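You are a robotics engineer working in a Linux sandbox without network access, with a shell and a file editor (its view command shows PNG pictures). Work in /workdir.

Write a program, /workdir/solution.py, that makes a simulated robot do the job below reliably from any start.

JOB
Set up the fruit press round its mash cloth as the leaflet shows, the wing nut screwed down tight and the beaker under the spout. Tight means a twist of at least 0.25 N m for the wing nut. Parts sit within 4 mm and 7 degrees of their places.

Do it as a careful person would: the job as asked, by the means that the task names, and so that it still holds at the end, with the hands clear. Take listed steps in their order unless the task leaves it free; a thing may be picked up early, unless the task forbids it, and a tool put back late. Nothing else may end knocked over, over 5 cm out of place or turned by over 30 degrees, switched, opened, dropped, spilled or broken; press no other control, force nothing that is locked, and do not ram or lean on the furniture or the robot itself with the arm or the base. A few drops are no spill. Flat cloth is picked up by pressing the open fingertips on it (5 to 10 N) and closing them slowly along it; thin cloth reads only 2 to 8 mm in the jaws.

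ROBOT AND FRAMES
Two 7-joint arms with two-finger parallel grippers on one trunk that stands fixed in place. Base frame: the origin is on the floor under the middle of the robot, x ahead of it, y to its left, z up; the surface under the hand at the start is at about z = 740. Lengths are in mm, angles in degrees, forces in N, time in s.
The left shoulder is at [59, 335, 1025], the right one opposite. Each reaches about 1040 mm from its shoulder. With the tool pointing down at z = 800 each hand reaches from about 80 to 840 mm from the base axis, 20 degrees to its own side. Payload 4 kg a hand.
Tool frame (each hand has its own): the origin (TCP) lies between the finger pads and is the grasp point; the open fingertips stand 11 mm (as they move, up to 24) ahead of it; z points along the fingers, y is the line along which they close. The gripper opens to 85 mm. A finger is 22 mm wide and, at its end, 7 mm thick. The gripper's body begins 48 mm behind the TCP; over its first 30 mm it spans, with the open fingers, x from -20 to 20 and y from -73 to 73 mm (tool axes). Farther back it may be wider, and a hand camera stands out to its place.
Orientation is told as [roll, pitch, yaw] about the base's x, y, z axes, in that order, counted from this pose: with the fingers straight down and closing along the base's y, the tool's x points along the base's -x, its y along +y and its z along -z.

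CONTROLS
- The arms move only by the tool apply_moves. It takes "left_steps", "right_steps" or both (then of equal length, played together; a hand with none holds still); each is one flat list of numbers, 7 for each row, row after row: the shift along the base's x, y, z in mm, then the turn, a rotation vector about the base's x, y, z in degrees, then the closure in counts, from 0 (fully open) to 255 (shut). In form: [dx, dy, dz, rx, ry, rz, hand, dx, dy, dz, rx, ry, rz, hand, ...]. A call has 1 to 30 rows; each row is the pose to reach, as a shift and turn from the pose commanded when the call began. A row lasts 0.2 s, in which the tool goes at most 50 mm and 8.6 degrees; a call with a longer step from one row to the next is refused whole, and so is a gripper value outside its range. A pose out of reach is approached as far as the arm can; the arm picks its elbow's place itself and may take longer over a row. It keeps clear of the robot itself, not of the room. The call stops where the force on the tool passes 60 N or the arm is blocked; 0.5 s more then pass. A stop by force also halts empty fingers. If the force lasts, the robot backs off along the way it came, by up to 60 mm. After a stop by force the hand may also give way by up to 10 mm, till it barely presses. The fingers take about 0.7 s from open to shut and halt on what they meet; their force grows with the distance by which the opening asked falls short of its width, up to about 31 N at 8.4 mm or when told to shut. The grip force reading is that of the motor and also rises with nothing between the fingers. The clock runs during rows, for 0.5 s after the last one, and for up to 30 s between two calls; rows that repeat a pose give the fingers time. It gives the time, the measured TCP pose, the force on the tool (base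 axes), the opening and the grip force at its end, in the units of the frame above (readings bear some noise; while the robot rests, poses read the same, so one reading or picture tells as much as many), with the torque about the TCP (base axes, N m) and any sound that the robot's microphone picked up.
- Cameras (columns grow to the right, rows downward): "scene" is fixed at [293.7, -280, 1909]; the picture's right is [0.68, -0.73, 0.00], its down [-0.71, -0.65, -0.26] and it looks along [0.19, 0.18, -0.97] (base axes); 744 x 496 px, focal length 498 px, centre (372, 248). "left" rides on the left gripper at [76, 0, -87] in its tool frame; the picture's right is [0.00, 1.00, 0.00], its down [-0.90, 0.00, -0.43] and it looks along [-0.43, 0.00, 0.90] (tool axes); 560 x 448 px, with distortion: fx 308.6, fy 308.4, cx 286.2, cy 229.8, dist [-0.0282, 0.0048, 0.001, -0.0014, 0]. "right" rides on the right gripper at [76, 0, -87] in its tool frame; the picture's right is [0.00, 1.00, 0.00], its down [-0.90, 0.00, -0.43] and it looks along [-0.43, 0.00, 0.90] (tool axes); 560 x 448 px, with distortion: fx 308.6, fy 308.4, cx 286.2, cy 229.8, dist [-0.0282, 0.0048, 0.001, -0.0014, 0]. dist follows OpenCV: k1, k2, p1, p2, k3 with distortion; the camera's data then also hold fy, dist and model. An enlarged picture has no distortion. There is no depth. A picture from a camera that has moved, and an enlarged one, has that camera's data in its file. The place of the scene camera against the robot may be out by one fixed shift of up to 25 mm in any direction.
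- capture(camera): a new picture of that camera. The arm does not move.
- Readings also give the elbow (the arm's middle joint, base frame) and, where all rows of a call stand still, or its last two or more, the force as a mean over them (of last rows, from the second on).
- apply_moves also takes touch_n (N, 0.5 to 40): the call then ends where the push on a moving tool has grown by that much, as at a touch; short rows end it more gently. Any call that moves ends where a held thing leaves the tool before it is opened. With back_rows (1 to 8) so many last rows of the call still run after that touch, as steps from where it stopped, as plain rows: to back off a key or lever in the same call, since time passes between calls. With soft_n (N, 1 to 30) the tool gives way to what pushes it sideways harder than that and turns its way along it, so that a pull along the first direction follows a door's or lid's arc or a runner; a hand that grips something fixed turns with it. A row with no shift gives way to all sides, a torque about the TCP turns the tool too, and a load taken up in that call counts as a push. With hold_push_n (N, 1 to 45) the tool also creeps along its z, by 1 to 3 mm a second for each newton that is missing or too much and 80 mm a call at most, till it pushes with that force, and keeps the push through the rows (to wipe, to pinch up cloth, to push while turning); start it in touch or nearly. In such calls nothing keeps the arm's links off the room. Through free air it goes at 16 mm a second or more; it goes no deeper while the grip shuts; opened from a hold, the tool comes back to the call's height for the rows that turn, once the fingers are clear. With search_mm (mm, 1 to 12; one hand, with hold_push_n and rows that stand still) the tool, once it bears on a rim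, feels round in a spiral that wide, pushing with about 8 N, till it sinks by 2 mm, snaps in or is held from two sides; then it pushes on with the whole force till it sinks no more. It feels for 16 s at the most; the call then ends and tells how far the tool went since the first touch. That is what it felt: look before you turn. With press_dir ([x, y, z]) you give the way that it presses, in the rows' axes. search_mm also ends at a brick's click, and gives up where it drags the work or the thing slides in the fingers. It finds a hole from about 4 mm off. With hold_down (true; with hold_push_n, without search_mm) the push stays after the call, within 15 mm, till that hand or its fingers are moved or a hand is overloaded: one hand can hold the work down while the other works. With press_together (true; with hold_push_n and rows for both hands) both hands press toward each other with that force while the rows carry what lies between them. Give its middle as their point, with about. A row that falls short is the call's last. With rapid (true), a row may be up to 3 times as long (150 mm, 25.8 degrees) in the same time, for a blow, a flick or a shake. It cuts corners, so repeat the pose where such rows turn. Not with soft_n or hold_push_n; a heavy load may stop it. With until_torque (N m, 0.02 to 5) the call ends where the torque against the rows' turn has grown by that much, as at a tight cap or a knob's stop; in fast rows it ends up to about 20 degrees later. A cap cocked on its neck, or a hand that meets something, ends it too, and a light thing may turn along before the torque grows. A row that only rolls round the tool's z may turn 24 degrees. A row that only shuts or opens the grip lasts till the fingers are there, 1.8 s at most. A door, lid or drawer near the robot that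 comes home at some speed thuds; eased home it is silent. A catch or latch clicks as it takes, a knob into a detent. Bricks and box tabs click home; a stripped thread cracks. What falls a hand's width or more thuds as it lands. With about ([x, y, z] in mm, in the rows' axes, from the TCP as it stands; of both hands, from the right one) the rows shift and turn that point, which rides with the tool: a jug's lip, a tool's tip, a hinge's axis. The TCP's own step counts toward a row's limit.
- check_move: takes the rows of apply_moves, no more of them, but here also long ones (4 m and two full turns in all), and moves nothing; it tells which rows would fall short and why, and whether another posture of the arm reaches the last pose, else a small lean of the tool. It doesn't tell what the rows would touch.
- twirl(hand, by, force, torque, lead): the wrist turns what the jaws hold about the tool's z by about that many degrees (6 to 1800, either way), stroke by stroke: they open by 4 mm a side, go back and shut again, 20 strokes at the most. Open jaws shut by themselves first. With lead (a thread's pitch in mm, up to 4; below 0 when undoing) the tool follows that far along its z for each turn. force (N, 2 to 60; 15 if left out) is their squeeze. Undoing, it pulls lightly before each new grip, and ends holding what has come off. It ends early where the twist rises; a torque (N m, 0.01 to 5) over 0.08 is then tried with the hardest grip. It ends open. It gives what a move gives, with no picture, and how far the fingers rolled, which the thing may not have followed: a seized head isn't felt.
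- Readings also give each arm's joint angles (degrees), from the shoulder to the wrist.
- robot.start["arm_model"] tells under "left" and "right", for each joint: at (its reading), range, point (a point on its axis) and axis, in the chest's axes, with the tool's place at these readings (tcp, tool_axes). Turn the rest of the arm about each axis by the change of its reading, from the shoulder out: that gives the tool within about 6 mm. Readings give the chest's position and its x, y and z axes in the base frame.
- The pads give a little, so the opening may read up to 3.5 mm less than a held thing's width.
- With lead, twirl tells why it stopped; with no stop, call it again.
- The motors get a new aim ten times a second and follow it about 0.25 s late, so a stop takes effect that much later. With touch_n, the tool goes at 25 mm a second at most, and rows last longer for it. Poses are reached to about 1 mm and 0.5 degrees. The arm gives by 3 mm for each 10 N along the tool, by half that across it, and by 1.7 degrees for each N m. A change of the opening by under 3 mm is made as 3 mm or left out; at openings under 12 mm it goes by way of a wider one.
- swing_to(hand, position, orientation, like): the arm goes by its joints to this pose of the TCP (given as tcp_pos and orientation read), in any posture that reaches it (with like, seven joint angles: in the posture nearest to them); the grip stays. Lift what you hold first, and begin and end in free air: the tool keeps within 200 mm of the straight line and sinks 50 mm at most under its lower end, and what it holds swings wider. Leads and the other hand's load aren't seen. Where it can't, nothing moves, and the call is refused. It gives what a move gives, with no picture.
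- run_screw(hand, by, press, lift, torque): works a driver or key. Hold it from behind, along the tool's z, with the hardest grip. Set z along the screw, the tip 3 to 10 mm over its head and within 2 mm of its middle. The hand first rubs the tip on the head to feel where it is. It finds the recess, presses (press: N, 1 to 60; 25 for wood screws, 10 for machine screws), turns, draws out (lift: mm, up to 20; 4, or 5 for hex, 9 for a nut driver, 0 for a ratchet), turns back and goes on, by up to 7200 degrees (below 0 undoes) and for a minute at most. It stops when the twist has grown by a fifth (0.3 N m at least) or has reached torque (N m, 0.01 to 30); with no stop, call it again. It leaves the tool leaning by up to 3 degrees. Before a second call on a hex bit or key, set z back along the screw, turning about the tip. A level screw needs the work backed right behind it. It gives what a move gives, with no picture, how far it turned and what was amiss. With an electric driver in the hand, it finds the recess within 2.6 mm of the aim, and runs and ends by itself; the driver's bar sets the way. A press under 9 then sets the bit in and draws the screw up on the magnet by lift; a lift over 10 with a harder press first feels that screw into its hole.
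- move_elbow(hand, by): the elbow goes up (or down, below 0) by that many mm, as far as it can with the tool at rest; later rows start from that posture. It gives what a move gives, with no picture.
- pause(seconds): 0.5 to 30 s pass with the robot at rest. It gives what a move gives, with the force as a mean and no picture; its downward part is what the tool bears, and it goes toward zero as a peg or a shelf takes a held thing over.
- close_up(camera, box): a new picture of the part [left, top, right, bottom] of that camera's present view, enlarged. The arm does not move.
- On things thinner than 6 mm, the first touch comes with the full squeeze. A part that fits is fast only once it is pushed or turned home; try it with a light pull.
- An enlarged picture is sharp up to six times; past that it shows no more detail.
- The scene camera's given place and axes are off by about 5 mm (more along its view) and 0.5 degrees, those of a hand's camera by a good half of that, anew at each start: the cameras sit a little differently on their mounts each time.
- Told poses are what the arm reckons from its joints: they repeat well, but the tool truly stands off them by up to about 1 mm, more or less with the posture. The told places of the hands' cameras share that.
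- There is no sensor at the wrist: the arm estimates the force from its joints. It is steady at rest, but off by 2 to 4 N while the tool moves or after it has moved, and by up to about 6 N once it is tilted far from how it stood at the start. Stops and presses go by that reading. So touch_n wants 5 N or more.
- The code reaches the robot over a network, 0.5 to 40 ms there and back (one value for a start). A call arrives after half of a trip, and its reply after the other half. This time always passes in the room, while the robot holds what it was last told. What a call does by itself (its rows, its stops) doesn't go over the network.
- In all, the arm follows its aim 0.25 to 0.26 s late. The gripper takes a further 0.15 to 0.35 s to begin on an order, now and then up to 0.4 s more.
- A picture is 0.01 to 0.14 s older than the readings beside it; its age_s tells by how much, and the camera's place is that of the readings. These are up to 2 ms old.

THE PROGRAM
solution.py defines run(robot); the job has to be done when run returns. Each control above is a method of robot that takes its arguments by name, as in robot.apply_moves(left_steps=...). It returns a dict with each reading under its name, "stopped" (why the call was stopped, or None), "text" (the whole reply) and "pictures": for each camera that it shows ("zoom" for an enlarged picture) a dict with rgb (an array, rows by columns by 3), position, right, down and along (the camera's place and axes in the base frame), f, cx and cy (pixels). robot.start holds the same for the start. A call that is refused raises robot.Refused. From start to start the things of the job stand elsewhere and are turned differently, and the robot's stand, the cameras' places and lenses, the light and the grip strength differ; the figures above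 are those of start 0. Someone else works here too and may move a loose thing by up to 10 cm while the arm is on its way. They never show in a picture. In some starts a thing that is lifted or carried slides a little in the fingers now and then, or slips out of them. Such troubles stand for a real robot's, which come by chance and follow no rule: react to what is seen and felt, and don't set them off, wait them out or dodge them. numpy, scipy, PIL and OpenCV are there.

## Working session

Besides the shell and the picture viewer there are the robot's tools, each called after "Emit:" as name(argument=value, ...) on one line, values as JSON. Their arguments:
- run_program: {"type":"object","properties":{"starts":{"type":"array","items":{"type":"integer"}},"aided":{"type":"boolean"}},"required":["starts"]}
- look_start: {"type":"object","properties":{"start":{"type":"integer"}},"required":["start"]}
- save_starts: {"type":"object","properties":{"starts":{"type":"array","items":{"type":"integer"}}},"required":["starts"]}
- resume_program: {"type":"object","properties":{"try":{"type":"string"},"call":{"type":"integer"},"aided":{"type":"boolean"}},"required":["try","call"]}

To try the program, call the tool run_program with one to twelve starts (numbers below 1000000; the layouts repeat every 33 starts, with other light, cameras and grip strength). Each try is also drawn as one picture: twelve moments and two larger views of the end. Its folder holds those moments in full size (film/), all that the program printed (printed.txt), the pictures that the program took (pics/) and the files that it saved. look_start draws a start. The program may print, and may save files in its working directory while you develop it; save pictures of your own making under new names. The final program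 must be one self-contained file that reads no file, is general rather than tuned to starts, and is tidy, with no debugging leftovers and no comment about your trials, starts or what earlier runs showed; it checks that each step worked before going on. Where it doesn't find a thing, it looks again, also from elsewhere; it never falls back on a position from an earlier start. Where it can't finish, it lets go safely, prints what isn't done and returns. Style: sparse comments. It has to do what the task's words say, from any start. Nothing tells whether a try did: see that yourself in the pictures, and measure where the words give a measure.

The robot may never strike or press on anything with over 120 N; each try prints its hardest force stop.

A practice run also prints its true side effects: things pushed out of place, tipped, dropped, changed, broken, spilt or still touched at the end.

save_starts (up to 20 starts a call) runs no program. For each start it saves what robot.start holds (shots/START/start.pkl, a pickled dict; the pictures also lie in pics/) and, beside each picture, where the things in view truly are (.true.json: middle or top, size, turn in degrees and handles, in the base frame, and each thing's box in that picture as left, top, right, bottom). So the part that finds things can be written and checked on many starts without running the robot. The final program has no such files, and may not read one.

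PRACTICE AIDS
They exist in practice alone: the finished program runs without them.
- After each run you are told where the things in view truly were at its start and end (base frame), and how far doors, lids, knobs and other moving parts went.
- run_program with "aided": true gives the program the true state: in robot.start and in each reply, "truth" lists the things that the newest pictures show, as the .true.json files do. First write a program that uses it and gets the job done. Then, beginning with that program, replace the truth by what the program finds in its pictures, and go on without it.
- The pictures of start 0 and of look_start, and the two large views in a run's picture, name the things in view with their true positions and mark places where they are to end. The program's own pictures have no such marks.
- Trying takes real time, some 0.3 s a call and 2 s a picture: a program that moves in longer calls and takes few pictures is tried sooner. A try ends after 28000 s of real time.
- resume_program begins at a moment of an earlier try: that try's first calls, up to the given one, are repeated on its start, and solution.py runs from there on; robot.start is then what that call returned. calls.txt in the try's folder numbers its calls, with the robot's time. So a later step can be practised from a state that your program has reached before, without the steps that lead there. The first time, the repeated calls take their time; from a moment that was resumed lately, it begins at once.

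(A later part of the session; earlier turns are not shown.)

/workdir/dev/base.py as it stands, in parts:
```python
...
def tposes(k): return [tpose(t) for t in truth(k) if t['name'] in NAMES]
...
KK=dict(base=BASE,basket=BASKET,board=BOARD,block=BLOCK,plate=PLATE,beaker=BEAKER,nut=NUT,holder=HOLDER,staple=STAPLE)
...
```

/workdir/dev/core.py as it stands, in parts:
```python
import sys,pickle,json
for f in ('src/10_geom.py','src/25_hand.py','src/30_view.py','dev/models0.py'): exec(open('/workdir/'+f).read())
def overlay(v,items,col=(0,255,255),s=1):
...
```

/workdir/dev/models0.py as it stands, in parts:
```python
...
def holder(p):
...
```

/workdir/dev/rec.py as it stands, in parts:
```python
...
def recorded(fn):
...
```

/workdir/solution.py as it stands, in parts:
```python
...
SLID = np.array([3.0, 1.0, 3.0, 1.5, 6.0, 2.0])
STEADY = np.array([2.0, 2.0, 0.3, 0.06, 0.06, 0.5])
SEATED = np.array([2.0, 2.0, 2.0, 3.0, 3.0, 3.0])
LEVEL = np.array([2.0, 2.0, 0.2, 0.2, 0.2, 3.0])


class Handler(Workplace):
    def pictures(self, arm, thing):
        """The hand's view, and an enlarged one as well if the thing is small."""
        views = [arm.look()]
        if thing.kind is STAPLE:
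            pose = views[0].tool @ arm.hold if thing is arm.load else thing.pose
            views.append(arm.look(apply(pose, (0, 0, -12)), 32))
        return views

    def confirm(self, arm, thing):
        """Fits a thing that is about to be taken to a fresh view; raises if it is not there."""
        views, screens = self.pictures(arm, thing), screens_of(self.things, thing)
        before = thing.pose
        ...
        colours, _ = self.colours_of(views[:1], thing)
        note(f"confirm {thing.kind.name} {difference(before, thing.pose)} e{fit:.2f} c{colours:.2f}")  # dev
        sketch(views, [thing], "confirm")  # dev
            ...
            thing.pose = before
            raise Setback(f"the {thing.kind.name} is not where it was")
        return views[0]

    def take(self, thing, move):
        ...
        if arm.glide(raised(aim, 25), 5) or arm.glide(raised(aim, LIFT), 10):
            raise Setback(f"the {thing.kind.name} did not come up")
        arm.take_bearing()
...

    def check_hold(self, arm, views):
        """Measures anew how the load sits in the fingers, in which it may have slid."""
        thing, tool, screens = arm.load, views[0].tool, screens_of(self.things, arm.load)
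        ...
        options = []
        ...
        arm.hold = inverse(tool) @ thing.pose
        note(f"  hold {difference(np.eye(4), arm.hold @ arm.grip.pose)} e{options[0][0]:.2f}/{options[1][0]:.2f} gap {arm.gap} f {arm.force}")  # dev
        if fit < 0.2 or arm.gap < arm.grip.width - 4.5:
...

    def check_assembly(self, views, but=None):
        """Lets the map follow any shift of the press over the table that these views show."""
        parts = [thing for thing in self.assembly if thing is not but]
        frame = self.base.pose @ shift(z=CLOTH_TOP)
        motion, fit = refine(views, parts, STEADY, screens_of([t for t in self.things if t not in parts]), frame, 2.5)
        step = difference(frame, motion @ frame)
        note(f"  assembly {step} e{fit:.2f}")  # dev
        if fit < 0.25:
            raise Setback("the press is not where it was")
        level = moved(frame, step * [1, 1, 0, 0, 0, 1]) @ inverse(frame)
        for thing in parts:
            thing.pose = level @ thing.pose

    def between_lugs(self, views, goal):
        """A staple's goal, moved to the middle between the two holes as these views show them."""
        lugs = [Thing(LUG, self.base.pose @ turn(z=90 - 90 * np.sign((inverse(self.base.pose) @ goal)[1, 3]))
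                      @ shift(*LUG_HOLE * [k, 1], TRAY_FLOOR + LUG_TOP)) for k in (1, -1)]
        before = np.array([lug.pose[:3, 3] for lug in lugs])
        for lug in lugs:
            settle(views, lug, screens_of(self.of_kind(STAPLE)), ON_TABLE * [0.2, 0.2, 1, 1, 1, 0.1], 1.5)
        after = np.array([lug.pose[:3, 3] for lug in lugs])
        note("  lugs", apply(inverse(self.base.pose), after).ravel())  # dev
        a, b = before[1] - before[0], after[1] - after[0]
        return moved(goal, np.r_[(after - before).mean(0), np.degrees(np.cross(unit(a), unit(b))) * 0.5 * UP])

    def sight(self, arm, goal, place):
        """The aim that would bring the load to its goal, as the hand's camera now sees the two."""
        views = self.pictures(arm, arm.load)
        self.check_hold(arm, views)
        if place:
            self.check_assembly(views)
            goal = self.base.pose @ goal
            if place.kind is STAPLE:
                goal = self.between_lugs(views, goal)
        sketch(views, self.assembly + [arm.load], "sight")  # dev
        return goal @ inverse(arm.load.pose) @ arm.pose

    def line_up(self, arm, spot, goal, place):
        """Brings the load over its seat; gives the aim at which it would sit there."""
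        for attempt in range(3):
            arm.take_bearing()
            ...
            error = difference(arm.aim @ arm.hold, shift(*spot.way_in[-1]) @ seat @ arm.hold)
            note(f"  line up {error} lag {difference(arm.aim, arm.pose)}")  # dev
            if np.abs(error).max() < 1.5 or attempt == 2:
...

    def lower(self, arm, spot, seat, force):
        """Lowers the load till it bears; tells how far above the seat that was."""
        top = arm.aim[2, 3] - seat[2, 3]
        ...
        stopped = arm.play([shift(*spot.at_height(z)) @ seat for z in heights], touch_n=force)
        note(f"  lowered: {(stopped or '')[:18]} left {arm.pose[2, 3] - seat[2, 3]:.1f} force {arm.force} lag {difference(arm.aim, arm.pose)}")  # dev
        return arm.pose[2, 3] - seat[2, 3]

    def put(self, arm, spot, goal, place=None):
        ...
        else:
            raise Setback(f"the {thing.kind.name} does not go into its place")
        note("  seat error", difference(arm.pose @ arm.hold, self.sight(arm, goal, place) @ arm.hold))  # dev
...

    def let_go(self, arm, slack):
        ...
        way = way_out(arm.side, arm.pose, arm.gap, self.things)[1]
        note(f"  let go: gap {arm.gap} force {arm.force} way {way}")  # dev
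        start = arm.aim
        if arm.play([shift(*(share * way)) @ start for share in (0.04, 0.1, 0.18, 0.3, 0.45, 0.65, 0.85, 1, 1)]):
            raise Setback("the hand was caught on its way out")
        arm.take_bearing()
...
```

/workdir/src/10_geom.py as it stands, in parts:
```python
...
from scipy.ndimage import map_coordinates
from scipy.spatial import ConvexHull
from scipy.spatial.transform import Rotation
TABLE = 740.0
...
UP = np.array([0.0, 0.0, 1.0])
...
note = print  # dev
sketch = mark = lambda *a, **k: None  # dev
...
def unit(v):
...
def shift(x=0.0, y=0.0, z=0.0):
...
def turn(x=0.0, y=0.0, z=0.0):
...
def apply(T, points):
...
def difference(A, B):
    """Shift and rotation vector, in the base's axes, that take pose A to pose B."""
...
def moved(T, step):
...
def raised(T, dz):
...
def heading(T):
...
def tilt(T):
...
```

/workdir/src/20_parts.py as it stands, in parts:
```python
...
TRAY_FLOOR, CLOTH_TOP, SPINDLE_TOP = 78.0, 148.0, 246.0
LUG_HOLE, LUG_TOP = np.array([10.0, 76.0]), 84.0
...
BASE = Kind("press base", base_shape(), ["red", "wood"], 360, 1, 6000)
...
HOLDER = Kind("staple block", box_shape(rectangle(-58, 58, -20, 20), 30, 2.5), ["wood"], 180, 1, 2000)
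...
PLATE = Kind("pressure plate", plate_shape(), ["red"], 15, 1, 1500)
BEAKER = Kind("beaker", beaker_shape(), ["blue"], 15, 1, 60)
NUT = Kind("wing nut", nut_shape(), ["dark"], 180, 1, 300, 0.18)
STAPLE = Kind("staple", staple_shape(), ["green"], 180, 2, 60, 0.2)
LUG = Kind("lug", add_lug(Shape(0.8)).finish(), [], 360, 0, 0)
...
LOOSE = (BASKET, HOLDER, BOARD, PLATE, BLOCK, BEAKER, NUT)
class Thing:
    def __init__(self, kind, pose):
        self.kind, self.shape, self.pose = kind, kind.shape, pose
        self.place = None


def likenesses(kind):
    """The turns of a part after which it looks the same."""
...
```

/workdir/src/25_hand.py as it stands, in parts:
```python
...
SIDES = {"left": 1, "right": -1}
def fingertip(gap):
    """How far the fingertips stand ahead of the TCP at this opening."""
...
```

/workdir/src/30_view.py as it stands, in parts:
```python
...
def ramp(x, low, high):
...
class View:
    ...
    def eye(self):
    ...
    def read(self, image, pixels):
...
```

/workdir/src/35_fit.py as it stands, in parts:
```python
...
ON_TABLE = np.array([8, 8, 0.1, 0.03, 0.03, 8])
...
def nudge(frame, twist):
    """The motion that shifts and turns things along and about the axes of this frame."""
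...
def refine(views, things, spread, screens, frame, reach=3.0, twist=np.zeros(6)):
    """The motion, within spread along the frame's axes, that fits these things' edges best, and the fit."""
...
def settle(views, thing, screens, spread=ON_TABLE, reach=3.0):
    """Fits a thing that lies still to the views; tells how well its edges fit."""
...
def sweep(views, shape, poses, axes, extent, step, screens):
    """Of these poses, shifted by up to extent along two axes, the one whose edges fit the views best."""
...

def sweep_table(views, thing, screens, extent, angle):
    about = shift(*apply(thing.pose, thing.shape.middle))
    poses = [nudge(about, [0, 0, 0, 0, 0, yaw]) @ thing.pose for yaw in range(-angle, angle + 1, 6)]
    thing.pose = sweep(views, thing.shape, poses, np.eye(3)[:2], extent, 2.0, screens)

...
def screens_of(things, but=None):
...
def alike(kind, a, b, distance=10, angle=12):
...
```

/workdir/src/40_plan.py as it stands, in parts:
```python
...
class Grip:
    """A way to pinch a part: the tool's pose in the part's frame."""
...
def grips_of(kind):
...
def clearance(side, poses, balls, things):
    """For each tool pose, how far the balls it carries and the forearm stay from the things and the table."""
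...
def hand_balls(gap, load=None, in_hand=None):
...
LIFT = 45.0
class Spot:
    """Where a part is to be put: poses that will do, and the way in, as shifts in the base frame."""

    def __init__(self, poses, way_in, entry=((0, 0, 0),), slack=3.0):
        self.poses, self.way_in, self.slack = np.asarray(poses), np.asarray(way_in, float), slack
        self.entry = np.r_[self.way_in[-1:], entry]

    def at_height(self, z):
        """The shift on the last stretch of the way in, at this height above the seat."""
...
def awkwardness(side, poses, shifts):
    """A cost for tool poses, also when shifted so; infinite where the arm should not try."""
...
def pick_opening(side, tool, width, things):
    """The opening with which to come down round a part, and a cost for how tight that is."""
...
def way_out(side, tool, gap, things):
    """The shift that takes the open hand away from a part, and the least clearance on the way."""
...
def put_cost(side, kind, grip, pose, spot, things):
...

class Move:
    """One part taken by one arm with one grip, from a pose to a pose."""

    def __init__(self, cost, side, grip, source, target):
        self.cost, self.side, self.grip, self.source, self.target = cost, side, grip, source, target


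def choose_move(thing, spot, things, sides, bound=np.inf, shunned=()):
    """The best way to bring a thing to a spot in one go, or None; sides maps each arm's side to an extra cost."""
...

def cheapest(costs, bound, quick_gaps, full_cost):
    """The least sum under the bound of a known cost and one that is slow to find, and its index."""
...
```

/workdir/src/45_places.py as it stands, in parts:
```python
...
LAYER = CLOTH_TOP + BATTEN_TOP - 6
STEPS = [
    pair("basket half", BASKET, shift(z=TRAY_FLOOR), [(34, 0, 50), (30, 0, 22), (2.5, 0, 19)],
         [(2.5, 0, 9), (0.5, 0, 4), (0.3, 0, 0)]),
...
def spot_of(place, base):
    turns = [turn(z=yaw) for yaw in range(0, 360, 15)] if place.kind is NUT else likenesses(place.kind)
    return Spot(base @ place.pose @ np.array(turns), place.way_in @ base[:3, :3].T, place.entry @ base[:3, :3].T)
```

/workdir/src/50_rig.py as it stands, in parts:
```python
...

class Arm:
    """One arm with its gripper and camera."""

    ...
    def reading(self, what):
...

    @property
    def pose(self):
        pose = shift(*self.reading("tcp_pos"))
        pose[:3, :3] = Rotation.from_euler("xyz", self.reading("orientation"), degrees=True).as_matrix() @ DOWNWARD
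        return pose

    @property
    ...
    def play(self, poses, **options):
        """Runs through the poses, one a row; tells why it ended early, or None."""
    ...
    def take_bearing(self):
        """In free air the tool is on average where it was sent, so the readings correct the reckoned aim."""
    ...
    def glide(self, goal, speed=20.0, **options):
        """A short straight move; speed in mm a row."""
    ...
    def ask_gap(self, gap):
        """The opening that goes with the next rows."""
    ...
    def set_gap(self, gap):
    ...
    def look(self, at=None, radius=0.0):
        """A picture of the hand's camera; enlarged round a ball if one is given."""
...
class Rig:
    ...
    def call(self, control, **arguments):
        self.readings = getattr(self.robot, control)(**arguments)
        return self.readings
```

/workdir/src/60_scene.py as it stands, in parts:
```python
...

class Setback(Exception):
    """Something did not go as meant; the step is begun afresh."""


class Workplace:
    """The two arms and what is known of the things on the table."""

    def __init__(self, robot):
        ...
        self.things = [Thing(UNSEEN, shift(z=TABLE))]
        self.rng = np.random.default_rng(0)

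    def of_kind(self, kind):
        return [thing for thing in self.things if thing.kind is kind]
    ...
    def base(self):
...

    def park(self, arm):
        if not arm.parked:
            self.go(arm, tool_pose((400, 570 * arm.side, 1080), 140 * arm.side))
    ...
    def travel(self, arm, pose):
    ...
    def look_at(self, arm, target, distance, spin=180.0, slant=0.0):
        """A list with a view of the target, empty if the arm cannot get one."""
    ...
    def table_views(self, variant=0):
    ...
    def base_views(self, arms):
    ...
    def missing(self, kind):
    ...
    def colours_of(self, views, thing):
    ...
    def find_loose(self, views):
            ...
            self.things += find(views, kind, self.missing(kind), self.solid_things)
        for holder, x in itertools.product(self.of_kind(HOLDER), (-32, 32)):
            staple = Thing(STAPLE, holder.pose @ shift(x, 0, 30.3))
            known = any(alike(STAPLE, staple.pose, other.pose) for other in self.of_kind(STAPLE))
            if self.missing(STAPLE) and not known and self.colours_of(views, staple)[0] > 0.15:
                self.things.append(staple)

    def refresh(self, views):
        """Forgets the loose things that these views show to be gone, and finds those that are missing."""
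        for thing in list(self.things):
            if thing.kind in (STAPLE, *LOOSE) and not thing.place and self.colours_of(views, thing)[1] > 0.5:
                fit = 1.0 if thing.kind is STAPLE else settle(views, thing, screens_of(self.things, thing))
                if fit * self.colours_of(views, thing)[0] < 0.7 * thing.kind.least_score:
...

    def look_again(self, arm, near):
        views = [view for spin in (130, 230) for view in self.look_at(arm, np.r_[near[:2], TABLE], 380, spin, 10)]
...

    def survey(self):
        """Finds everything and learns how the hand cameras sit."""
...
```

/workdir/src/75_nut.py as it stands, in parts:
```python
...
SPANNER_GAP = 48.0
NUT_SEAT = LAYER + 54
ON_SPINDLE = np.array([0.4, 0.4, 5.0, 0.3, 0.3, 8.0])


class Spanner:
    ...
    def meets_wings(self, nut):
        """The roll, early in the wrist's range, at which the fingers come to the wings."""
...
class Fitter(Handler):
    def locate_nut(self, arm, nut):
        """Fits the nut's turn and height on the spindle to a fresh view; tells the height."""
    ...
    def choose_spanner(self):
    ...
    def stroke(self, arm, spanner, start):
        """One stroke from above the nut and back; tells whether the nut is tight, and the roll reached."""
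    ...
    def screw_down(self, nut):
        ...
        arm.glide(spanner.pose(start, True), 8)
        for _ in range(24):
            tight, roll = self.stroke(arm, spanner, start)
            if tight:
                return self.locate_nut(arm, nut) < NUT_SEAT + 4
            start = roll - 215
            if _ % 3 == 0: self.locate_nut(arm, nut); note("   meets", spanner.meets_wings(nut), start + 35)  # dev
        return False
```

```bash
cd /workdir && python - <<'EOF'
def sub(p,a,b,n=1):
    s=open(p).read(); assert s.count(a)>=1,(p,a); open(p,'w').write(s.replace(a,b) if n==0 else s.replace(a,b,n))

# ---- planner
sub('src/40_plan.py','''class Move:
''','''def best_goal(side, kind, grip, spot, things, bound=np.inf):
    """The cost of putting a part down with this grip, and the index of the best of the spot's poses."""
    return cheapest(awkwardness(side, spot.poses @ grip.pose, spot.way_in), bound,
                    lambda js: clearance(side, spot.poses[js] @ grip.pose,
                                         hand_balls(grip.width + 2 * spot.slack), things) + 1,
                    lambda j: put_cost(side, kind, grip, spot.poses[j], spot, things))


class Move:
''')
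sub('src/40_plan.py','''    """One part taken by one arm with one grip, from a pose to a pose."""

    def __init__(self, cost, side, grip, source, target):
        self.cost, self.side, self.grip, self.source, self.target = cost, side, grip, source, target
''','''    """A part, lying in the pose source, taken to a spot by one arm with one grip."""

    def __init__(self, cost, thing, side, grip, source, spot):
        self.cost, self.thing, self.side, self.grip, self.source, self.spot = cost, thing, side, grip, source, spot
''')
s=open('src/40_plan.py').read()
a=s.index("def choose_move"); b=s.index("def cheapest")
s=s[:a]+'''def choose_move(thing, spot, things, sides, bound=np.inf):
    """The best way to bring a thing to a spot in one go, or None; sides maps each arm's side to an extra cost."""
    grips = grips_of(thing.kind)
    poses = np.array([grip.pose for grip in grips])
    sources = thing.pose @ np.array(likenesses(thing.kind))
    others = [other for other in things if other is not thing]
    usable = np.flatnonzero(((spot.poses[:, None] @ poses)[..., 2, 2] < -0.3).any(0))
    queue = []
    for side, extra in sides.items():
        take = awkwardness(side, sources[:, None] @ poses[usable], [LIFT * UP])
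        put = awkwardness(side, spot.poses[:, None] @ poses[usable], spot.way_in).min(0)
        for k in np.flatnonzero(np.isfinite(take.min(0) + put)):
            grip = grips[usable[k]]
            cost = extra + grip.cost + sum(1.5 for old in thing.bad_grips if np.abs(difference(old, grip.pose)).max() < 10)
            queue.append((cost + take[:, k].min() + put[k], cost, side, grip, take[:, k]))
    best = None
    for least, cost, side, grip, take in sorted(queue, key=lambda entry: entry[0]):
        if least >= bound:
            break
        put, j = best_goal(side, thing.kind, grip, spot, others, bound - cost - take.min())
        if j is None:
            continue
        take, i = cheapest(take, bound - cost - put,
                           lambda js: clearance(side, sources[js] @ grip.pose, hand_balls(grip.width + 9), others),
                           lambda i: pick_opening(side, sources[i] @ grip.pose, grip.width, things)[0])
        if cost + put + take < bound:
            best = Move(cost + put + take, thing, side, grip, sources[i], spot)
            bound = best.cost - 0.1
    return best


'''+s[b:]
s=s.rstrip()+'''


def free_places(thing, things, count):
    """Places on the table, well apart, with room for this thing; the handiest first."""
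    grid = np.mgrid[430:700:15, -540:541:15].reshape(2, -1).T
    taken = np.concatenate([apply(other.pose, other.shape.points[::3])[:, :2] for other in things if other is not thing])
    room = cKDTree(taken).query(grid)[0] - np.linalg.norm((thing.shape.corners - thing.shape.middle)[:, :2], axis=1).max()
    costs = np.linalg.norm(grid - [480, 0], axis=1) / 300 + 2 * (1 - ramp(room, 0, 50))
    places = []
    for k in np.argsort(costs):
        if room[k] > 8 and len(places) < count and all(np.linalg.norm(grid[k] - place) > 90 for place in places):
            places.append(grid[k])
    return places


def table_spot(kind, place, yaws):
    """A spot on the table where a part stands upright, turned by any of these angles."""
    centred = shift(*-kind.shape.middle[:2]) @ kind.upright
    return Spot([shift(*place, TABLE) @ turn(z=yaw) @ centred for yaw in yaws], [(0, 0, 40), (0, 0, 14)], slack=6.0)


def choose_detour(thing, spot, things, sides, bound):
    """The first of two moves that bring a thing to a spot by way of the table, or None."""
    best, others, period = None, [other for other in things if other is not thing], thing.kind.period
    for place, yaw in itertools.product(free_places(thing, things, 5), range(0, period, 30)):
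        stop = table_spot(thing.kind, place, range(yaw, yaw + 360, period))
        waiting = Thing(thing.kind, stop.poses[0])
        second = choose_move(waiting, spot, others + [waiting], dict.fromkeys(sides, 0), min(bound - 0.3, 4))
        first = second and choose_move(thing, stop, things, sides, bound - second.cost)
        if first:
            best, bound = first, first.cost + second.cost - 0.2
    return best
'''+"\n\n"
open('src/40_plan.py','w').write(s)
sub('src/40_plan.py','''    def __init__(self, poses, way_in, entry=((0, 0, 0),), slack=3.0):
        self.poses, self.way_in, self.slack = np.asarray(poses), np.asarray(way_in, float), slack
''','''    def __init__(self, poses, way_in, entry=((0, 0, 0),), slack=3.0, place=None):
        self.poses, self.way_in, self.slack, self.place = np.asarray(poses), np.asarray(way_in, float), slack, place
''')
sub('src/10_geom.py',"from scipy.spatial import ConvexHull","from scipy.spatial import ConvexHull, cKDTree")
sub('src/20_parts.py','''        self.place = None
''','''        self.place, self.bad_grips = None, []
''')
sub('src/45_places.py','''    return Spot(base @ place.pose @ np.array(turns), place.way_in @ base[:3, :3].T, place.entry @ base[:3, :3].T)
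''','''    return Spot(base @ place.pose @ np.array(turns), place.way_in @ base[:3, :3].T, place.entry @ base[:3, :3].T,
                place=place)


def misfit(place, pose):
    """How far, in mm and degrees, a part with this pose in the base's frame is from its place."""
    middle = shift(*place.kind.shape.middle)
    steps = np.array([difference(place.pose @ same @ middle, pose @ middle) for same in likenesses(place.kind)])
    if place.kind in (PLATE, NUT, BEAKER):
        steps = np.array([[*steps[0, :3], tilt(pose), 0, 0]])
    if place.kind is NUT:
        steps[:, 2] -= steps[:, 2].clip(NUT_SEAT - place.pose[2, 3], 0)
    return min(np.linalg.norm(steps.reshape(-1, 2, 3), axis=2), key=sum)
''')
sub('src/45_places.py','''STEPS = [
''','''NUT_SEAT = LAYER + 54
STEPS = [
''')
sub('src/75_nut.py',"NUT_SEAT = LAYER + 54\n","")
sub('src/50_rig.py','''    @property
    def force(self):
        return np.array(self.reading("force"))
''','''    @property
    def holding(self):
        return self.load is not None and self.gap > self.grip.width - 3.5

    force = property(lambda self: np.array(self.reading("force")))  # dev
''')
sub('src/50_rig.py','''        self.readings = getattr(self.robot, control)(**arguments)
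        return self.readings
''','''        try:
            self.readings = getattr(self.robot, control)(**arguments)
        except self.robot.Refused as refusal:
            raise Setback(f"{control} was refused: {refusal}") from refusal
        return self.readings
''')
sub('src/50_rig.py','''class Arm:
''','''class Setback(Exception):
    """Something did not go as meant; the step is begun afresh."""


class Arm:
''')
sub('src/60_scene.py','''class Setback(Exception):
    """Something did not go as meant; the step is begun afresh."""


''','')
EOF
cat > src/70_handle.py <<'EOF'
# ---------------------------------------------------------------- taking parts and putting them down

HELD = np.array([0.6, 0.5, 0.6, 0.8, 1.2, 0.8])
SLID = np.array([3.0, 1.0, 3.0, 1.5, 6.0, 2.0])


class Handler(Workplace):
    def pictures(self, arm, thing):
        """The hand's view, and an enlarged one as well if the thing is small."""
        views = [arm.look()]
        if thing.kind is STAPLE:
            pose = views[0].tool @ arm.hold if thing is arm.load else thing.pose
            views.append(arm.look(apply(pose, (0, 0, -12)), 32))
        return views

    def confirm(self, arm, thing):
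        """Fits a thing that is about to be taken to a fresh view; raises if it is not there."""
        views, screens = self.pictures(arm, thing), screens_of(self.things, thing)
        before = thing.pose
        fit = settle(views, thing, screens, ON_TABLE * [0.4, 0.4, 3, 3, 3, 0.5], 2.5)
        colours, _ = self.colours_of(views[:1], thing)
        note(f"confirm {thing.kind.name} {difference(before, thing.pose)} e{fit:.2f} c{colours:.2f}")  # dev
        sketch(views, [thing], "confirm")  # dev
        if fit < 0.3 or colours < (0.05 if thing.kind in (NUT, STAPLE) else 0.3) and not self.on_press(thing):
            thing.pose = before
            raise Setback(f"the {thing.kind.name} is not where it was")
        return views[0]

    def take(self, move):
        arm, grip, thing = self.arms[move.side], move.grip, move.thing
        on_thing = inverse(thing.pose) @ move.source @ grip.pose
        opening = pick_opening(arm.side, thing.pose @ on_thing, grip.width, self.things)[1]
        arm.ask_gap(opening)
        self.travel(arm, raised(thing.pose @ on_thing, LIFT))
        view = self.confirm(arm, thing)
        aim = thing.pose @ on_thing @ inverse(view.tool) @ arm.pose
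        met = arm.glide(raised(aim, 32), 8) or arm.glide(aim, 5, touch_n=8)
        if not met:
            arm.set_gap(grip.width - 5 if thing.kind is BEAKER else 0)
        note(f"  gripped {met} gap {arm.gap} of {grip.width} force {arm.force} off {difference(aim, arm.pose)}")  # dev
        if met or abs(arm.gap - grip.width) > 3.4:
            thing.bad_grips.append(grip.pose)
            arm.set_gap(opening)
            arm.glide(raised(aim, LIFT), 8)
            raise Setback(f"the fingers did not get hold of the {thing.kind.name}")
        thing.pose, thing.place = thing.pose @ on_thing @ inverse(grip.pose), None
        arm.load, arm.grip, arm.hold, arm.grasp = thing, grip, inverse(grip.pose), inverse(grip.pose)
        if arm.glide(raised(aim, 25), 5) or arm.glide(raised(aim, LIFT), 10):
            raise Setback(f"the {thing.kind.name} did not come up")
        arm.take_bearing()
        self.check_hold(arm, self.pictures(arm, thing))

    def check_hold(self, arm, views):
        """Measures anew how the load sits in the fingers, in which it may have slid."""
        thing, tool, screens = arm.load, views[0].tool, screens_of(self.things, arm.load)
        pads = tool @ shift(z=fingertip(arm.gap) - 6)
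        swung = [nudge(pads, [0, 0, 0, 0, angle, 0]) @ tool @ arm.grasp for angle in range(-30, 31, 5)]
        slid = sweep(views[:1], thing.shape, swung, tool[:3, [0, 2]].T, 14, 2.0, screens)
        options = []
        for thing.pose, spread, doubt in ((tool @ arm.grasp, HELD, 0), (slid, SLID, 0.06)):
            motion, fit = refine(views, [thing], spread, screens, pads, 2.0)
            options.append((fit - doubt, motion @ thing.pose))
        fit, thing.pose = max(options, key=lambda option: option[0])
        arm.hold = inverse(tool) @ thing.pose
        note(f"  hold {difference(np.eye(4), arm.hold @ arm.grip.pose)} e{options[0][0]:.2f}/{options[1][0]:.2f} gap {arm.gap} f {arm.force}")  # dev
        if fit < 0.2 or not arm.holding:
            raise Setback(f"the {thing.kind.name} is not in the fingers as it was")
        if np.abs(difference(np.eye(4), arm.hold @ inverse(arm.grasp))).max() > 2.5:
            arm.grasp = arm.hold

    def between_lugs(self, views, goal):
        """A staple's goal, moved to the middle between the two holes as these views show them."""
        lugs = [Thing(LUG, self.base.pose @ turn(z=90 - 90 * np.sign((inverse(self.base.pose) @ goal)[1, 3]))
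                      @ shift(*LUG_HOLE * [k, 1], TRAY_FLOOR + LUG_TOP)) for k in (1, -1)]
        before = np.array([lug.pose[:3, 3] for lug in lugs])
        for lug in lugs:
            settle(views, lug, screens_of(self.of_kind(STAPLE)), ON_TABLE * [0.2, 0.2, 1, 1, 1, 0.1], 1.5)
        after = np.array([lug.pose[:3, 3] for lug in lugs])
        note("  lugs", apply(inverse(self.base.pose), after).ravel())  # dev
        a, b = before[1] - before[0], after[1] - after[0]
        return moved(goal, np.r_[(after - before).mean(0), np.degrees(np.cross(unit(a), unit(b))) * 0.5 * UP])

    def sight(self, arm, spot, goal):
        """The aim that would bring the load to its goal (in the base's frame), as the camera now sees the two."""
        views = self.pictures(arm, arm.load)
        self.check_hold(arm, views)
        if spot.place:
            self.check_assembly(views)
        goal = self.base.pose @ goal
        if spot.place and spot.place.kind is STAPLE:
            goal = self.between_lugs(views, goal)
        sketch(views, self.assembly + [arm.load], "sight")  # dev
        return goal @ inverse(arm.load.pose) @ arm.pose

    def line_up(self, arm, spot, goal):
        """Brings the load over its seat; gives the aim at which it would sit there."""
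        for attempt in range(3):
            arm.take_bearing()
            seat = self.sight(arm, spot, goal)
            error = difference(arm.aim @ arm.hold, shift(*spot.way_in[-1]) @ seat @ arm.hold)
            note(f"  line up {error} lag {difference(arm.aim, arm.pose)}")  # dev
            if np.abs(error).max() > 12:
                raise Setback(f"the {arm.load.kind.name} has shifted in the fingers")
            if np.abs(error).max() < 1.5 or attempt == 2:
                return seat
            arm.glide(shift(*spot.way_in[-1]) @ seat, 3)

    def lower(self, arm, spot, seat):
        """Lowers the load till it bears; tells how far above the seat that was."""
        top = arm.aim[2, 3] - seat[2, 3]
        heights = [top] + [z for z in (*range(46, 12, -4), 12, 10, 8, 6, 4, 2, 0.5, -1, -1) if z < top - 1]
        stopped = arm.play([shift(*spot.at_height(z)) @ seat for z in heights], touch_n=9)
        note(f"  lowered: {(stopped or '')[:18]} left {arm.pose[2, 3] - seat[2, 3]:.1f} force {arm.force} lag {difference(arm.aim, arm.pose)}")  # dev
        if not arm.holding:
            raise Setback(f"the {arm.load.kind.name} slipped out")
        return arm.pose[2, 3] - seat[2, 3]

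    def goal_cost(self, arm, spot):
        """The cost of putting the load down at this spot as it is held now, and the best pose's index."""
        return best_goal(arm.side, arm.load.kind, Grip(inverse(arm.hold), arm.grip.width, 0), spot,
                         [thing for thing in self.things if thing is not arm.load])

    def put(self, arm, spot):
        thing, index = arm.load, self.goal_cost(arm, spot)[1]
        if index is None:
            raise Setback(f"the {thing.kind.name} cannot be put there as it is held")
        self.travel(arm, shift(*spot.way_in[0]) @ spot.poses[index] @ inverse(arm.hold))
        goal = inverse(self.base.pose) @ spot.poses[index]
        seat = self.sight(arm, spot, goal)
        if np.abs(difference(arm.aim, shift(*spot.way_in[0]) @ seat)).max() > 6:
            raise Setback(f"the {thing.kind.name} has shifted in the fingers")
        try:
            self.seat(arm, spot, goal, seat)
        except Setback:
            for offset in spot.way_in[::-1]:
                if arm.holding and offset[2] > arm.aim[2, 3] - seat[2, 3]:
                    arm.glide(shift(*offset) @ seat, 6)
            raise
        thing.pose = self.base.pose @ goal
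        self.let_go(arm, spot.slack)

    def seat(self, arm, spot, goal, seat):
        for offset in spot.way_in[1:]:
            if arm.glide(shift(*offset) @ seat, 5, touch_n=10):
                raise Setback(f"the {arm.load.kind.name} met something on its way in")
        for miss in ((0, 0), (1, 0), (-1, 0), (0, 1), (0, -1)):
            seat = self.line_up(arm, spot, goal)
            mark("lower")  # dev
            if self.lower(arm, spot, nudge(self.base.pose, [*miss, 0, 0, 0, 0]) @ seat) < (2.5 if spot.place else 5):
                return
            arm.glide(shift(*spot.way_in[-1]) @ seat, 5)
        raise Setback(f"the {arm.load.kind.name} does not go into its place")

    def let_go(self, arm, slack):
        arm.set_gap(arm.grip.width + 2 * slack)
        arm.load = None
        way = way_out(arm.side, arm.pose, arm.gap, self.things)[1]
        note(f"  let go: gap {arm.gap} force {arm.force} way {way}")  # dev
        start = arm.aim
        if arm.play([shift(*(share * way)) @ start for share in (0.04, 0.1, 0.18, 0.3, 0.45, 0.65, 0.85, 1, 1)]):
            raise Setback("the hand was caught on its way out")
        arm.take_bearing()

    def carry_out(self, move):
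        """Takes a part and puts it down; a part that is still held after a setback is tried again."""
        arm = self.arms[move.side]
        self.focus = arm, move.thing.pose[:3, 3]
        self.take(move)
        for attempt in range(3):
            try:
                return self.put(arm, spot_of(move.spot.place, self.base.pose) if move.spot.place else move.spot)
            except Setback as setback:
                if not arm.holding or attempt == 2 or "does not go" in str(setback):
                    move.thing.bad_grips.append(move.grip.pose)
                    raise
                note("SETBACK, trying again:", setback)  # dev

    def set_down(self, arm):
        """Puts the load back on the table."""
        thing = arm.load
        self.check_hold(arm, self.pictures(arm, thing))
        spots = [table_spot(thing.kind, place, range(0, 360, 15)) for place in free_places(thing, self.things, 8)]
        if thing.kind is STAPLE:
            spots = [Spot(slot @ np.array(likenesses(STAPLE)), [(0, 0, 50), (0, 0, 27)]) for slot in self.free_slots()]
        if not spots:
            raise Setback(f"there is no room for the {thing.kind.name}")
        self.put(arm, min(spots, key=lambda spot: self.goal_cost(arm, spot)[0]))

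    def back_off(self, arm):
        """Lifts the hand clear after a setback and takes note of a load that is gone."""
        self.rig.call("pause", seconds=1.0)
        arm.aim = arm.pose
        if arm.load and not arm.holding:
            self.things.remove(arm.load)
            self.focus, arm.load = (arm, arm.pose[:3, 3]), None
        others = [thing for thing in self.things if thing is not arm.load]
        if clearance(arm.side, [arm.pose], hand_balls(arm.gap, arm.load and arm.load.shape, arm.hold), others)[0] < 4:
            way = 40 * UP if arm.load else way_out(arm.side, arm.pose, arm.gap, others)[1]
            arm.glide(shift(*way) @ arm.aim, 5, touch_n=20)


EOF
python - <<'EOF'
def sub(p,a,b,n=1):
    s=open(p).read(); assert s.count(a)>=1,(p,a); open(p,'w').write(s.replace(a,b) if n==0 else s.replace(a,b,n))
p='/workdir/src/60_scene.py'
sub(p,'''class Workplace:
''','''STEADY = np.array([2.0, 2.0, 0.3, 0.06, 0.06, 0.5])
SEATED = np.array([2.0, 2.0, 2.0, 3.0, 3.0, 3.0])
LEVEL = np.array([2.0, 2.0, 0.2, 0.2, 0.2, 3.0])


class Workplace:
''')
sub(p,'''        self.rng = np.random.default_rng(0)
''','''        self.rng = np.random.default_rng(0)
        self.focus = None
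''')
sub(p,'''    def park(self, arm):
''','''    def on_press(self, thing):
        x, y, _ = apply(inverse(self.base.pose) @ thing.pose, thing.shape.middle)
        return abs(x) < 115 and -165 < y < 110

    def free_slots(self):
        slots = [holder.pose @ shift(x, 0, 30.3) for holder in self.of_kind(HOLDER) for x in (-32, 32)]
        return [slot for slot in slots if not any(alike(STAPLE, slot, other.pose) for other in self.of_kind(STAPLE))]

    def park(self, arm):
''')
sub(p,'''        for holder, x in itertools.product(self.of_kind(HOLDER), (-32, 32)):
            staple = Thing(STAPLE, holder.pose @ shift(x, 0, 30.3))
            known = any(alike(STAPLE, staple.pose, other.pose) for other in self.of_kind(STAPLE))
            if self.missing(STAPLE) and not known and self.colours_of(views, staple)[0] > 0.15:
                self.things.append(staple)
''','''        for staple in (Thing(STAPLE, slot) for slot in self.free_slots()):
            if self.missing(STAPLE) and self.colours_of(views, staple)[0] > 0.15:
                self.things.append(staple)
''')
sub(p,'''            if thing.kind in (STAPLE, *LOOSE) and not thing.place and self.colours_of(views, thing)[1] > 0.5:
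''','''            if thing.kind in (STAPLE, *LOOSE) and not self.on_press(thing) and self.colours_of(views, thing)[1] > 0.5:
''')
s=open(p).read()
a=s.index("    def look_again"); b=s.index("    def survey")
s=s[:a]+'''    def check_assembly(self, views, but=None):
        """Lets the map follow any shift of the press over the table that these views show."""
        parts = [thing for thing in self.assembly if thing is not but]
        frame = self.base.pose @ shift(z=CLOTH_TOP)
        motion, fit = refine(views, parts, STEADY, screens_of([t for t in self.things if t not in parts]), frame, 2.5)
        step = difference(frame, motion @ frame)
        note(f"  assembly {step} e{fit:.2f}")  # dev
        if fit < 0.25:
            raise Setback("the press is not where it was")
        level = moved(frame, step * [1, 1, 0, 0, 0, 1]) @ inverse(frame)
        for thing in parts:
            thing.pose = level @ thing.pose

    def find_press(self, views):
        """Follows the press even if it has been moved a long way."""
        found, screens = Thing(BASE, self.base.pose), screens_of(self.assembly, self.base)
        fit = settle(views, found, screens)
        if fit < 0.45:
            far = Thing(BASE, self.base.pose)
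            sweep_table(views, far, screens, 110, 36, 5.0)
            found = far if settle(views, far, [], reach=6) > fit else found
        motion = found.pose @ inverse(self.base.pose)
        for thing in self.assembly:
            thing.pose = motion @ thing.pose
        self.check_assembly(views)

    def inspect(self, views, thing, place):
        """Fits a part that should be in this place to the views; tells whether it is there."""
        screens, meant, options = screens_of(self.things, thing), thing.pose, []
        for thing.pose, spread, doubt in ((meant, LEVEL, 0), (meant, SEATED, 0.1 / len(views) ** 2)):
            options.append((settle(views, thing, screens, spread, 2.5) - doubt, thing.pose))
        fit, thing.pose = max(options, key=lambda option: option[0])
        distance, angle = misfit(place, inverse(self.base.pose) @ thing.pose)
        sketch(views, self.assembly + [thing], "verify")  # dev
        note(f"VERIFY {place.name} {distance:.1f} mm {angle:.1f} deg e{options[0][0]:.2f}/{options[1][0]:.2f}")  # dev
        return fit > 0.35 and distance < 3.2 and angle < 5.5

    def look_again(self, arm, near):
        views = [view for spin in (130, 230) for view in self.look_at(arm, np.r_[near[:2], TABLE], 380, spin, 10)]
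        self.refresh(views)
        for variant in range(3):
            if any(self.missing(kind) for kind in (STAPLE, *LOOSE)):
                self.refresh(self.table_views(variant))

'''+s[b:]
open(p,'w').write(s)
sub('/workdir/src/35_fit.py','''def sweep_table(views, thing, screens, extent, angle):''','''def sweep_table(views, thing, screens, extent, angle, step=2.0):''')
sub('/workdir/src/35_fit.py','''np.eye(3)[:2], extent, 2.0, screens)''','''np.eye(3)[:2], extent, step, screens)''')
p='/workdir/src/75_nut.py'
sub(p,'''        for _ in range(24):
            tight, roll = self.stroke(arm, spanner, start)
            if tight:
                return self.locate_nut(arm, nut) < NUT_SEAT + 4
            start = roll - 215
            if _ % 3 == 0: self.locate_nut(arm, nut); note("   meets", spanner.meets_wings(nut), start + 35)  # dev
        return False
''','''        for _ in range(24):
            tight, roll = self.stroke(arm, spanner, start)
            if tight:
                break
            start = roll - 215
        if self.locate_nut(arm, nut) > NUT_SEAT + 4 or not tight:
            raise Setback("the wing nut has not come down tight")
''')
EOF
cat > src/80_job.py <<'EOF'
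# ---------------------------------------------------------------- the job

MOST_SETBACKS = 14


class Job(Fitter):
    def __init__(self, robot):
        super().__init__(robot)
        self.tight = False

    def open_places(self, step):
        return [place for place in step if not any(thing.place is place for thing in self.things)]

    def choose(self, places):
        """The next move toward these places, such that the step's other place is also served well."""
        kind = places[0].kind
        parts = [thing for thing in self.of_kind(kind) if not thing.place]
        if not parts:
            raise Setback(f"no {places[0].name} is in sight")
        for thing in filter(self.on_press, parts):
            parts, places = [thing], [self.nearest_place(thing, places)]
        sides = {side: 0.2 * arm.parked for side, arm in self.arms.items()}
        spots = {place: spot_of(place, self.base.pose) for place in places}
        moves = {(thing, place): choose_move(thing, spots[place], self.things, sides)
                 for thing in parts for place in places}
        costs = {pair: move.cost if move else 9.0 for pair, move in moves.items()}
        pairs = min((list(zip(chosen, order)) for chosen in itertools.permutations(parts, min(len(parts), len(places)))
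                     for order in itertools.permutations(places)), key=lambda pairs: sum(costs[pair] for pair in pairs))
        thing, place = min(pairs, key=costs.get)
        move = moves[thing, place]
        if kind is STAPLE:
            for other in self.of_kind(STAPLE):
                move = move or choose_move(other, spots[place], self.things, sides)
        elif costs[thing, place] > 3.5:
            move = choose_detour(thing, spots[place], self.things, sides, move.cost - 1.5 if move else np.inf) or move
        if move is None:
            raise Setback(f"the {place.name} cannot be brought to its place")
        return move

    def nearest_place(self, thing, places):
        return min(places, key=lambda place: sum(misfit(place, inverse(self.base.pose) @ thing.pose)))

    def serve(self, places):
        """Moves one part and sees how it sits."""
        move = self.choose(places)
        arm, thing, place = self.arms[move.side], move.thing, move.spot.place
        note(f"=== {place.name if place else 'detour ' + thing.kind.name} {arm.name} cost {move.cost:.1f} width {move.grip.width} lean {180 - tilt(move.source @ move.grip.pose):.0f} clock {self.rig.readings['clock']}")  # dev
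        self.carry_out(move)
        if place:
            views = self.pictures(arm, thing)
            self.check_assembly(views)
            if not self.inspect(views, thing, place):
                raise Setback(f"the {place.name} does not seem to sit right")
            thing.place = place

    def review_press(self, arm):
        """Looks at the press from several sides and settles which of the latest parts are in their places."""
        views = self.base_views([arm]) or self.base_views([self.arms[-arm.side]])
        self.find_press(views)
        begun = [step for step in STEPS if len(self.open_places(step)) < len(step)]
        for thing in self.things:
            if begun and thing.place in begun[-1] and not self.inspect(views, thing, thing.place):
                thing.place = None
        for thing in self.things:
            places = [place for place in self.next_places() if place.kind is thing.kind]
            if places and not thing.place and self.on_press(thing):
                place = self.nearest_place(thing, places)
                thing.place = place if self.inspect(views, thing, place) else None
        self.refresh(views)

    def next_places(self):
        return next(filter(None, map(self.open_places, STEPS)), [])

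    def recover(self):
        """Empties the hands and brings the map up to date."""
        for arm in self.arms.values():
            if not arm.parked:
                self.back_off(arm)
            if arm.load:
                self.set_down(arm)
        arm, near = self.focus
        self.review_press(arm)
        self.look_again(arm, near)

    def advance(self):
        """Does the next thing that is due; tells whether there was any."""
        nuts = [thing for thing in self.of_kind(NUT) if thing.place]
        mark("step")  # dev
        if nuts and not self.tight:
            self.screw_down(nuts[0])
            self.tight = True
        elif self.next_places():
            self.serve(self.next_places())
        else:
            return False
        return True

    def work(self):
        self.focus = self.rig.arms[0], self.base.pose[:3, 3]
        for setbacks in range(MOST_SETBACKS):
            try:
                if setbacks:
                    mark("recover")  # dev
                    self.recover()
                while self.advance():
                    pass
                return
            except Setback as setback:
                print(f"Setback: {setback}")
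                note(f"SETBACK {setback}")  # dev

    def finish(self):
        """Lets go of anything still held, takes the hands away and tells what is not done."""
        for arm in self.arms.values():
            try:
                if not arm.parked:
                    self.back_off(arm)
                if arm.load:
                    self.set_down(arm)
                self.park(arm)
            except Setback as setback:
                print(f"Setback: {setback}")
        undone = [place.name for step in STEPS for place in self.open_places(step)]
        undone += [] if self.tight else ["tightening the wing nut"]
        print("Not done: " + ", ".join(undone) if undone else "The fruit press is set up.")


def run(robot):
    job = Job(robot)
    try:
        job.survey()
        job.work()
    except Setback as setback:
        print(f"Setback: {setback}")
    job.finish()
EOF
cat > dev/e3.py <<'EOF'
def exp(robot):
    job=Job(robot)
    if 'STATE' not in globals(): job.survey()
    job.work(); job.finish()
run=recorded(exp)
EOF
cat > dev/t_plan.py <<'EOF'
exec(open('/workdir/dev/base.py').read())
import types
class Fake:
    start={f'{s}_{k}':v for s in SIDES for k,v in (('tcp_pos',[400,0,1000]),('orientation',[0,0,0]))}
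def leaf(k):
    return []
for k in map(int,sys.argv[1:]):
    job=Job(Fake()); job.things=[Thing(KK[n],T) for n,T in tposes(k)]; out=[]; t0=time.time()
    if not job.of_kind(HOLDER):
        a,b=job.of_kind(STAPLE); job.things.append(Thing(HOLDER,shift(*(a.pose[:2,3]+b.pose[:2,3])/2,TABLE)@turn(z=heading(a.pose))))
    while job.next_places() and len(out)<25:
        P=job.next_places()
        try: m=job.choose(P)
        except Setback as e:
            out.append(f'{P[0].name[:5]}:NONE'); c=[t for t in job.of_kind(P[0].kind) if not t.place]
            if not c: c=[Thing(P[0].kind,np.eye(4))]; job.things+=c
            c[0].place=P[0]; c[0].pose=job.base.pose@P[0].pose; continue
        t=m.thing; j=best_goal(m.side,t.kind,m.grip,m.spot,[x for x in job.things if x is not t])[1]
        t.pose=m.spot.poses[j]; t.place=m.spot.place; T=t.pose@m.grip.pose
        out.append(f"{t.place.name[:3] if t.place else 'VIA'}:{'L' if m.side>0 else 'R'}{m.cost:.1f}/{180-tilt(T):.0f}"+(f'w{m.grip.width}' if m.grip.width in(6,80) else ''))
    sp=job.choose_spanner()
    print(k,' '.join(out),f'span {sp.lean} {sp.cost:.1f} {time.time()-t0:.0f}s',flush=True)
EOF
(python dev/t_plan.py 0 1 2 3 4 5 6 7 8 9 > /tmp/p1.txt 2>&1 &  python dev/t_plan.py 10 11 12 13 14 15 16 17 18 19 > /tmp/p2.txt 2>&1; wait); cat /tmp/p1.txt /tmp/p2.txt
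```

```text
0 bas:R0.5/24 bas:L0.7/24 sta:R0.6/8 sta:R2.1/16 hal:R1.5/8 hal:L1.6/8 low:R0.8/4 low:R1.7/24 upp:L0.8/12 upp:R0.9/4 pre:R0.8/8 win:R0.5/16 bea:R0.7/24 span 12 0.4 11s
1 bas:L0.8/24 bas:L3.0/40 sta:R2.0/16w6 sta:R4.0/32w6 hal:R2.6/32 half :NONE low:R1.1/16 low:L1.3/20 upp:R3.1/40 upp:R3.5/24 pre:R1.6/24 win:R1.0/24 bea:L0.7/24 span 24 1.7 20s
2 bas:L0.5/24 bas:R0.7/24 sta:R0.4/8 sta:R0.5/8 hal:R1.5/8 hal:L1.5/8 low:L0.8/4 low:L0.8/4 upp:R0.8/4 upp:L1.3/24 pre:R0.4/8 win:R0.2/8 bea:R2.6/16 span 0 0.0 11s
3 bas:L0.5/24 bas:L0.5/24 sta:R0.4/8 sta:L1.9/24 hal:R1.5/8 hal:L2.6/8 low:L0.9/12 low:L2.0/32 upp:R0.8/12 upp:L1.0/16 pre:R1.1/16 win:R1.8/16 bea:R0.8/32 span 16 0.7 8s
4 bas:L0.5/24 bas:L0.9/16 sta:R0.7/16 sta:L1.6/24 hal:L1.5/8 hal:L2.5/8 low:L0.8/4 low:L1.4/16 upp:R1.0/16 upp:L1.1/16 pre:R1.3/24 win:R1.4/32 bea:R0.7/24 span 8 0.2 10s
5 bas:L0.5/24 bas:L1.5/16 sta:R0.5/8 sta:R1.6/16 hal:L1.5/8 hal:R1.5/8 low:R0.8/4 low:R1.1/16 upp:R0.8/4 upp:L0.9/8 pre:R0.6/8 win:R0.5/16 bea:R0.7/24 span 10 0.3 9s
6 bas:L0.5/24 bas:L0.8/24 sta:R0.4/8 sta:L1.0/16 hal:L1.5/8 hal:L1.7/8 low:L0.8/4 low:L0.8/4 upp:R0.8/4 upp:L0.9/8 pre:L0.4/8 win:R0.6/16 bea:R0.7/24 span 0 0.0 11s
7 bas:L0.7/24 bas:L0.7/24 sta:R0.7/16 sta:L1.7/24 hal:L1.5/8 hal:R2.7/32 low:L0.8/4 low:L2.0/24 upp:L0.8/4 upp:L0.9/8 pre:L1.3/24 win:L0.9/16 bea:R0.7/24 span 10 0.3 12s
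8 bas:L0.5/24 bas:L0.5/24 sta:R0.4/8 sta:L1.0/16 hal:L1.5/8 hal:L2.9/8 low:L0.8/4 low:L1.3/16 upp:R1.0/8 upp:L1.3/28 pre:L1.0/16 win:R0.8/24 bea:R0.7/24 span 8 0.2 8s
9 bas:L0.5/24 bas:L0.9/24 sta:R0.7/16 sta:L2.7/24 sta:R0.7/16 hal:L1.8/8 hal:R1.9/16 low:L1.4/24 low:R3.5/40 upp:L0.9/12 upp:R1.6/16 pre:R1.4/24 win:R0.8/24 bea:R0.7/24 span 20 1.1 14s
10 bas:L0.5/24 bas:L0.9/16 sta:R0.4/8 sta:R0.5/8 hal:L1.5/8 hal:L2.6/8 low:L0.8/4 low:R0.8/4 upp:R0.8/4 upp:R1.0/12 pre:R0.4/8 win:R0.2/8 bea:R0.7/24 span 0 0.0 11s
11 bas:L0.5/24 bas:R4.2/48 sta:R0.4/8 sta:R0.8/8 hal:L1.5/8 hal:L1.9/8 low:R0.8/4 low:R0.8/4 upp:R0.8/4 upp:R0.8/12 pre:R0.4/8 win:R0.2/8 beake:NONE span 2 0.0 26s
12 bas:L0.5/24 bas:L0.5/24 sta:R0.4/8 sta:R0.8/16 hal:R1.5/8 hal:R1.5/8 low:R0.8/4 low:L0.9/12 upp:R1.4/4 upp:R1.7/4 pre:R0.4/8 win:R0.2/8 bea:R0.7/24 span 4 0.1 7s
13 bas:R0.5/24 bas:L0.5/24 sta:R0.4/8 sta:R1.9/16 hal:L2.1/16 hal:L2.1/8 low:R0.9/8 low:R1.5/24 upp:R1.6/12 upp:R1.7/4 pre:R0.8/16 win:R1.0/8 bea:R0.7/24 span 12 0.5 9s
14 bas:L0.7/24 bas:L0.7/24 sta:R0.4/8 sta:L1.1/16 hal:L1.5/8 hal:L1.6/8 low:L0.8/4 low:L1.0/16 upp:R0.9/12 upp:L1.4/16 pre:L0.7/8 win:R3.1/16 bea:R0.7/24 span 6 0.1 11s
15 bas:R0.6/24 bas:L0.7/24 sta:R0.6/8 sta:L1.5/24 hal:L1.5/8 hal:R1.8/16 low:L0.8/4 low:R1.8/32 upp:L0.9/8 upp:R0.9/12 pre:R1.4/24 win:R0.8/24 bea:L0.7/24 span 10 0.3 9s
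16 bas:L0.7/24 bas:L1.3/32 sta:R0.4/8 sta:R1.8/16 hal:R2.2/8 VIA:L0.8/0 hal:R1.5/8 low:R0.8/4 low:L1.8/32 upp:R0.9/8 upp:R1.0/4 pre:R0.4/8 win:R0.2/8 bea:R0.7/24 span 8 0.2 18s
17 bas:L0.6/24 bas:L1.0/24 sta:R0.4/8 sta:R3.0/24 hal:L1.5/8 hal:L2.8/8 low:R0.9/12 low:R2.0/32 upp:R1.5/28 upp:L1.7/24 pre:R1.1/16 wing :NONE bea:L0.7/24 span 14 0.5 11s
18 bas:L0.5/24 bas:L0.5/24 sta:R0.4/8 sta:R1.2/16 hal:L1.5/8 hal:L1.8/16 low:R0.8/4 low:R1.3/24 upp:L0.8/4 upp:R0.9/8 pre:R0.6/8 win:R0.9/8 bea:R0.7/24 span 10 0.3 10s
19 bas:L0.7/24 bas:L0.7/24 sta:R0.4/8 sta:R0.7/16 hal:L1.5/8 hal:L1.5/8 low:L0.8/4 low:L0.8/4 upp:R0.8/4 upp:R2.3/4 pre:L0.4/8 win:R0.4/8 bea:R0.7/24 span 0 0.0 18s
```

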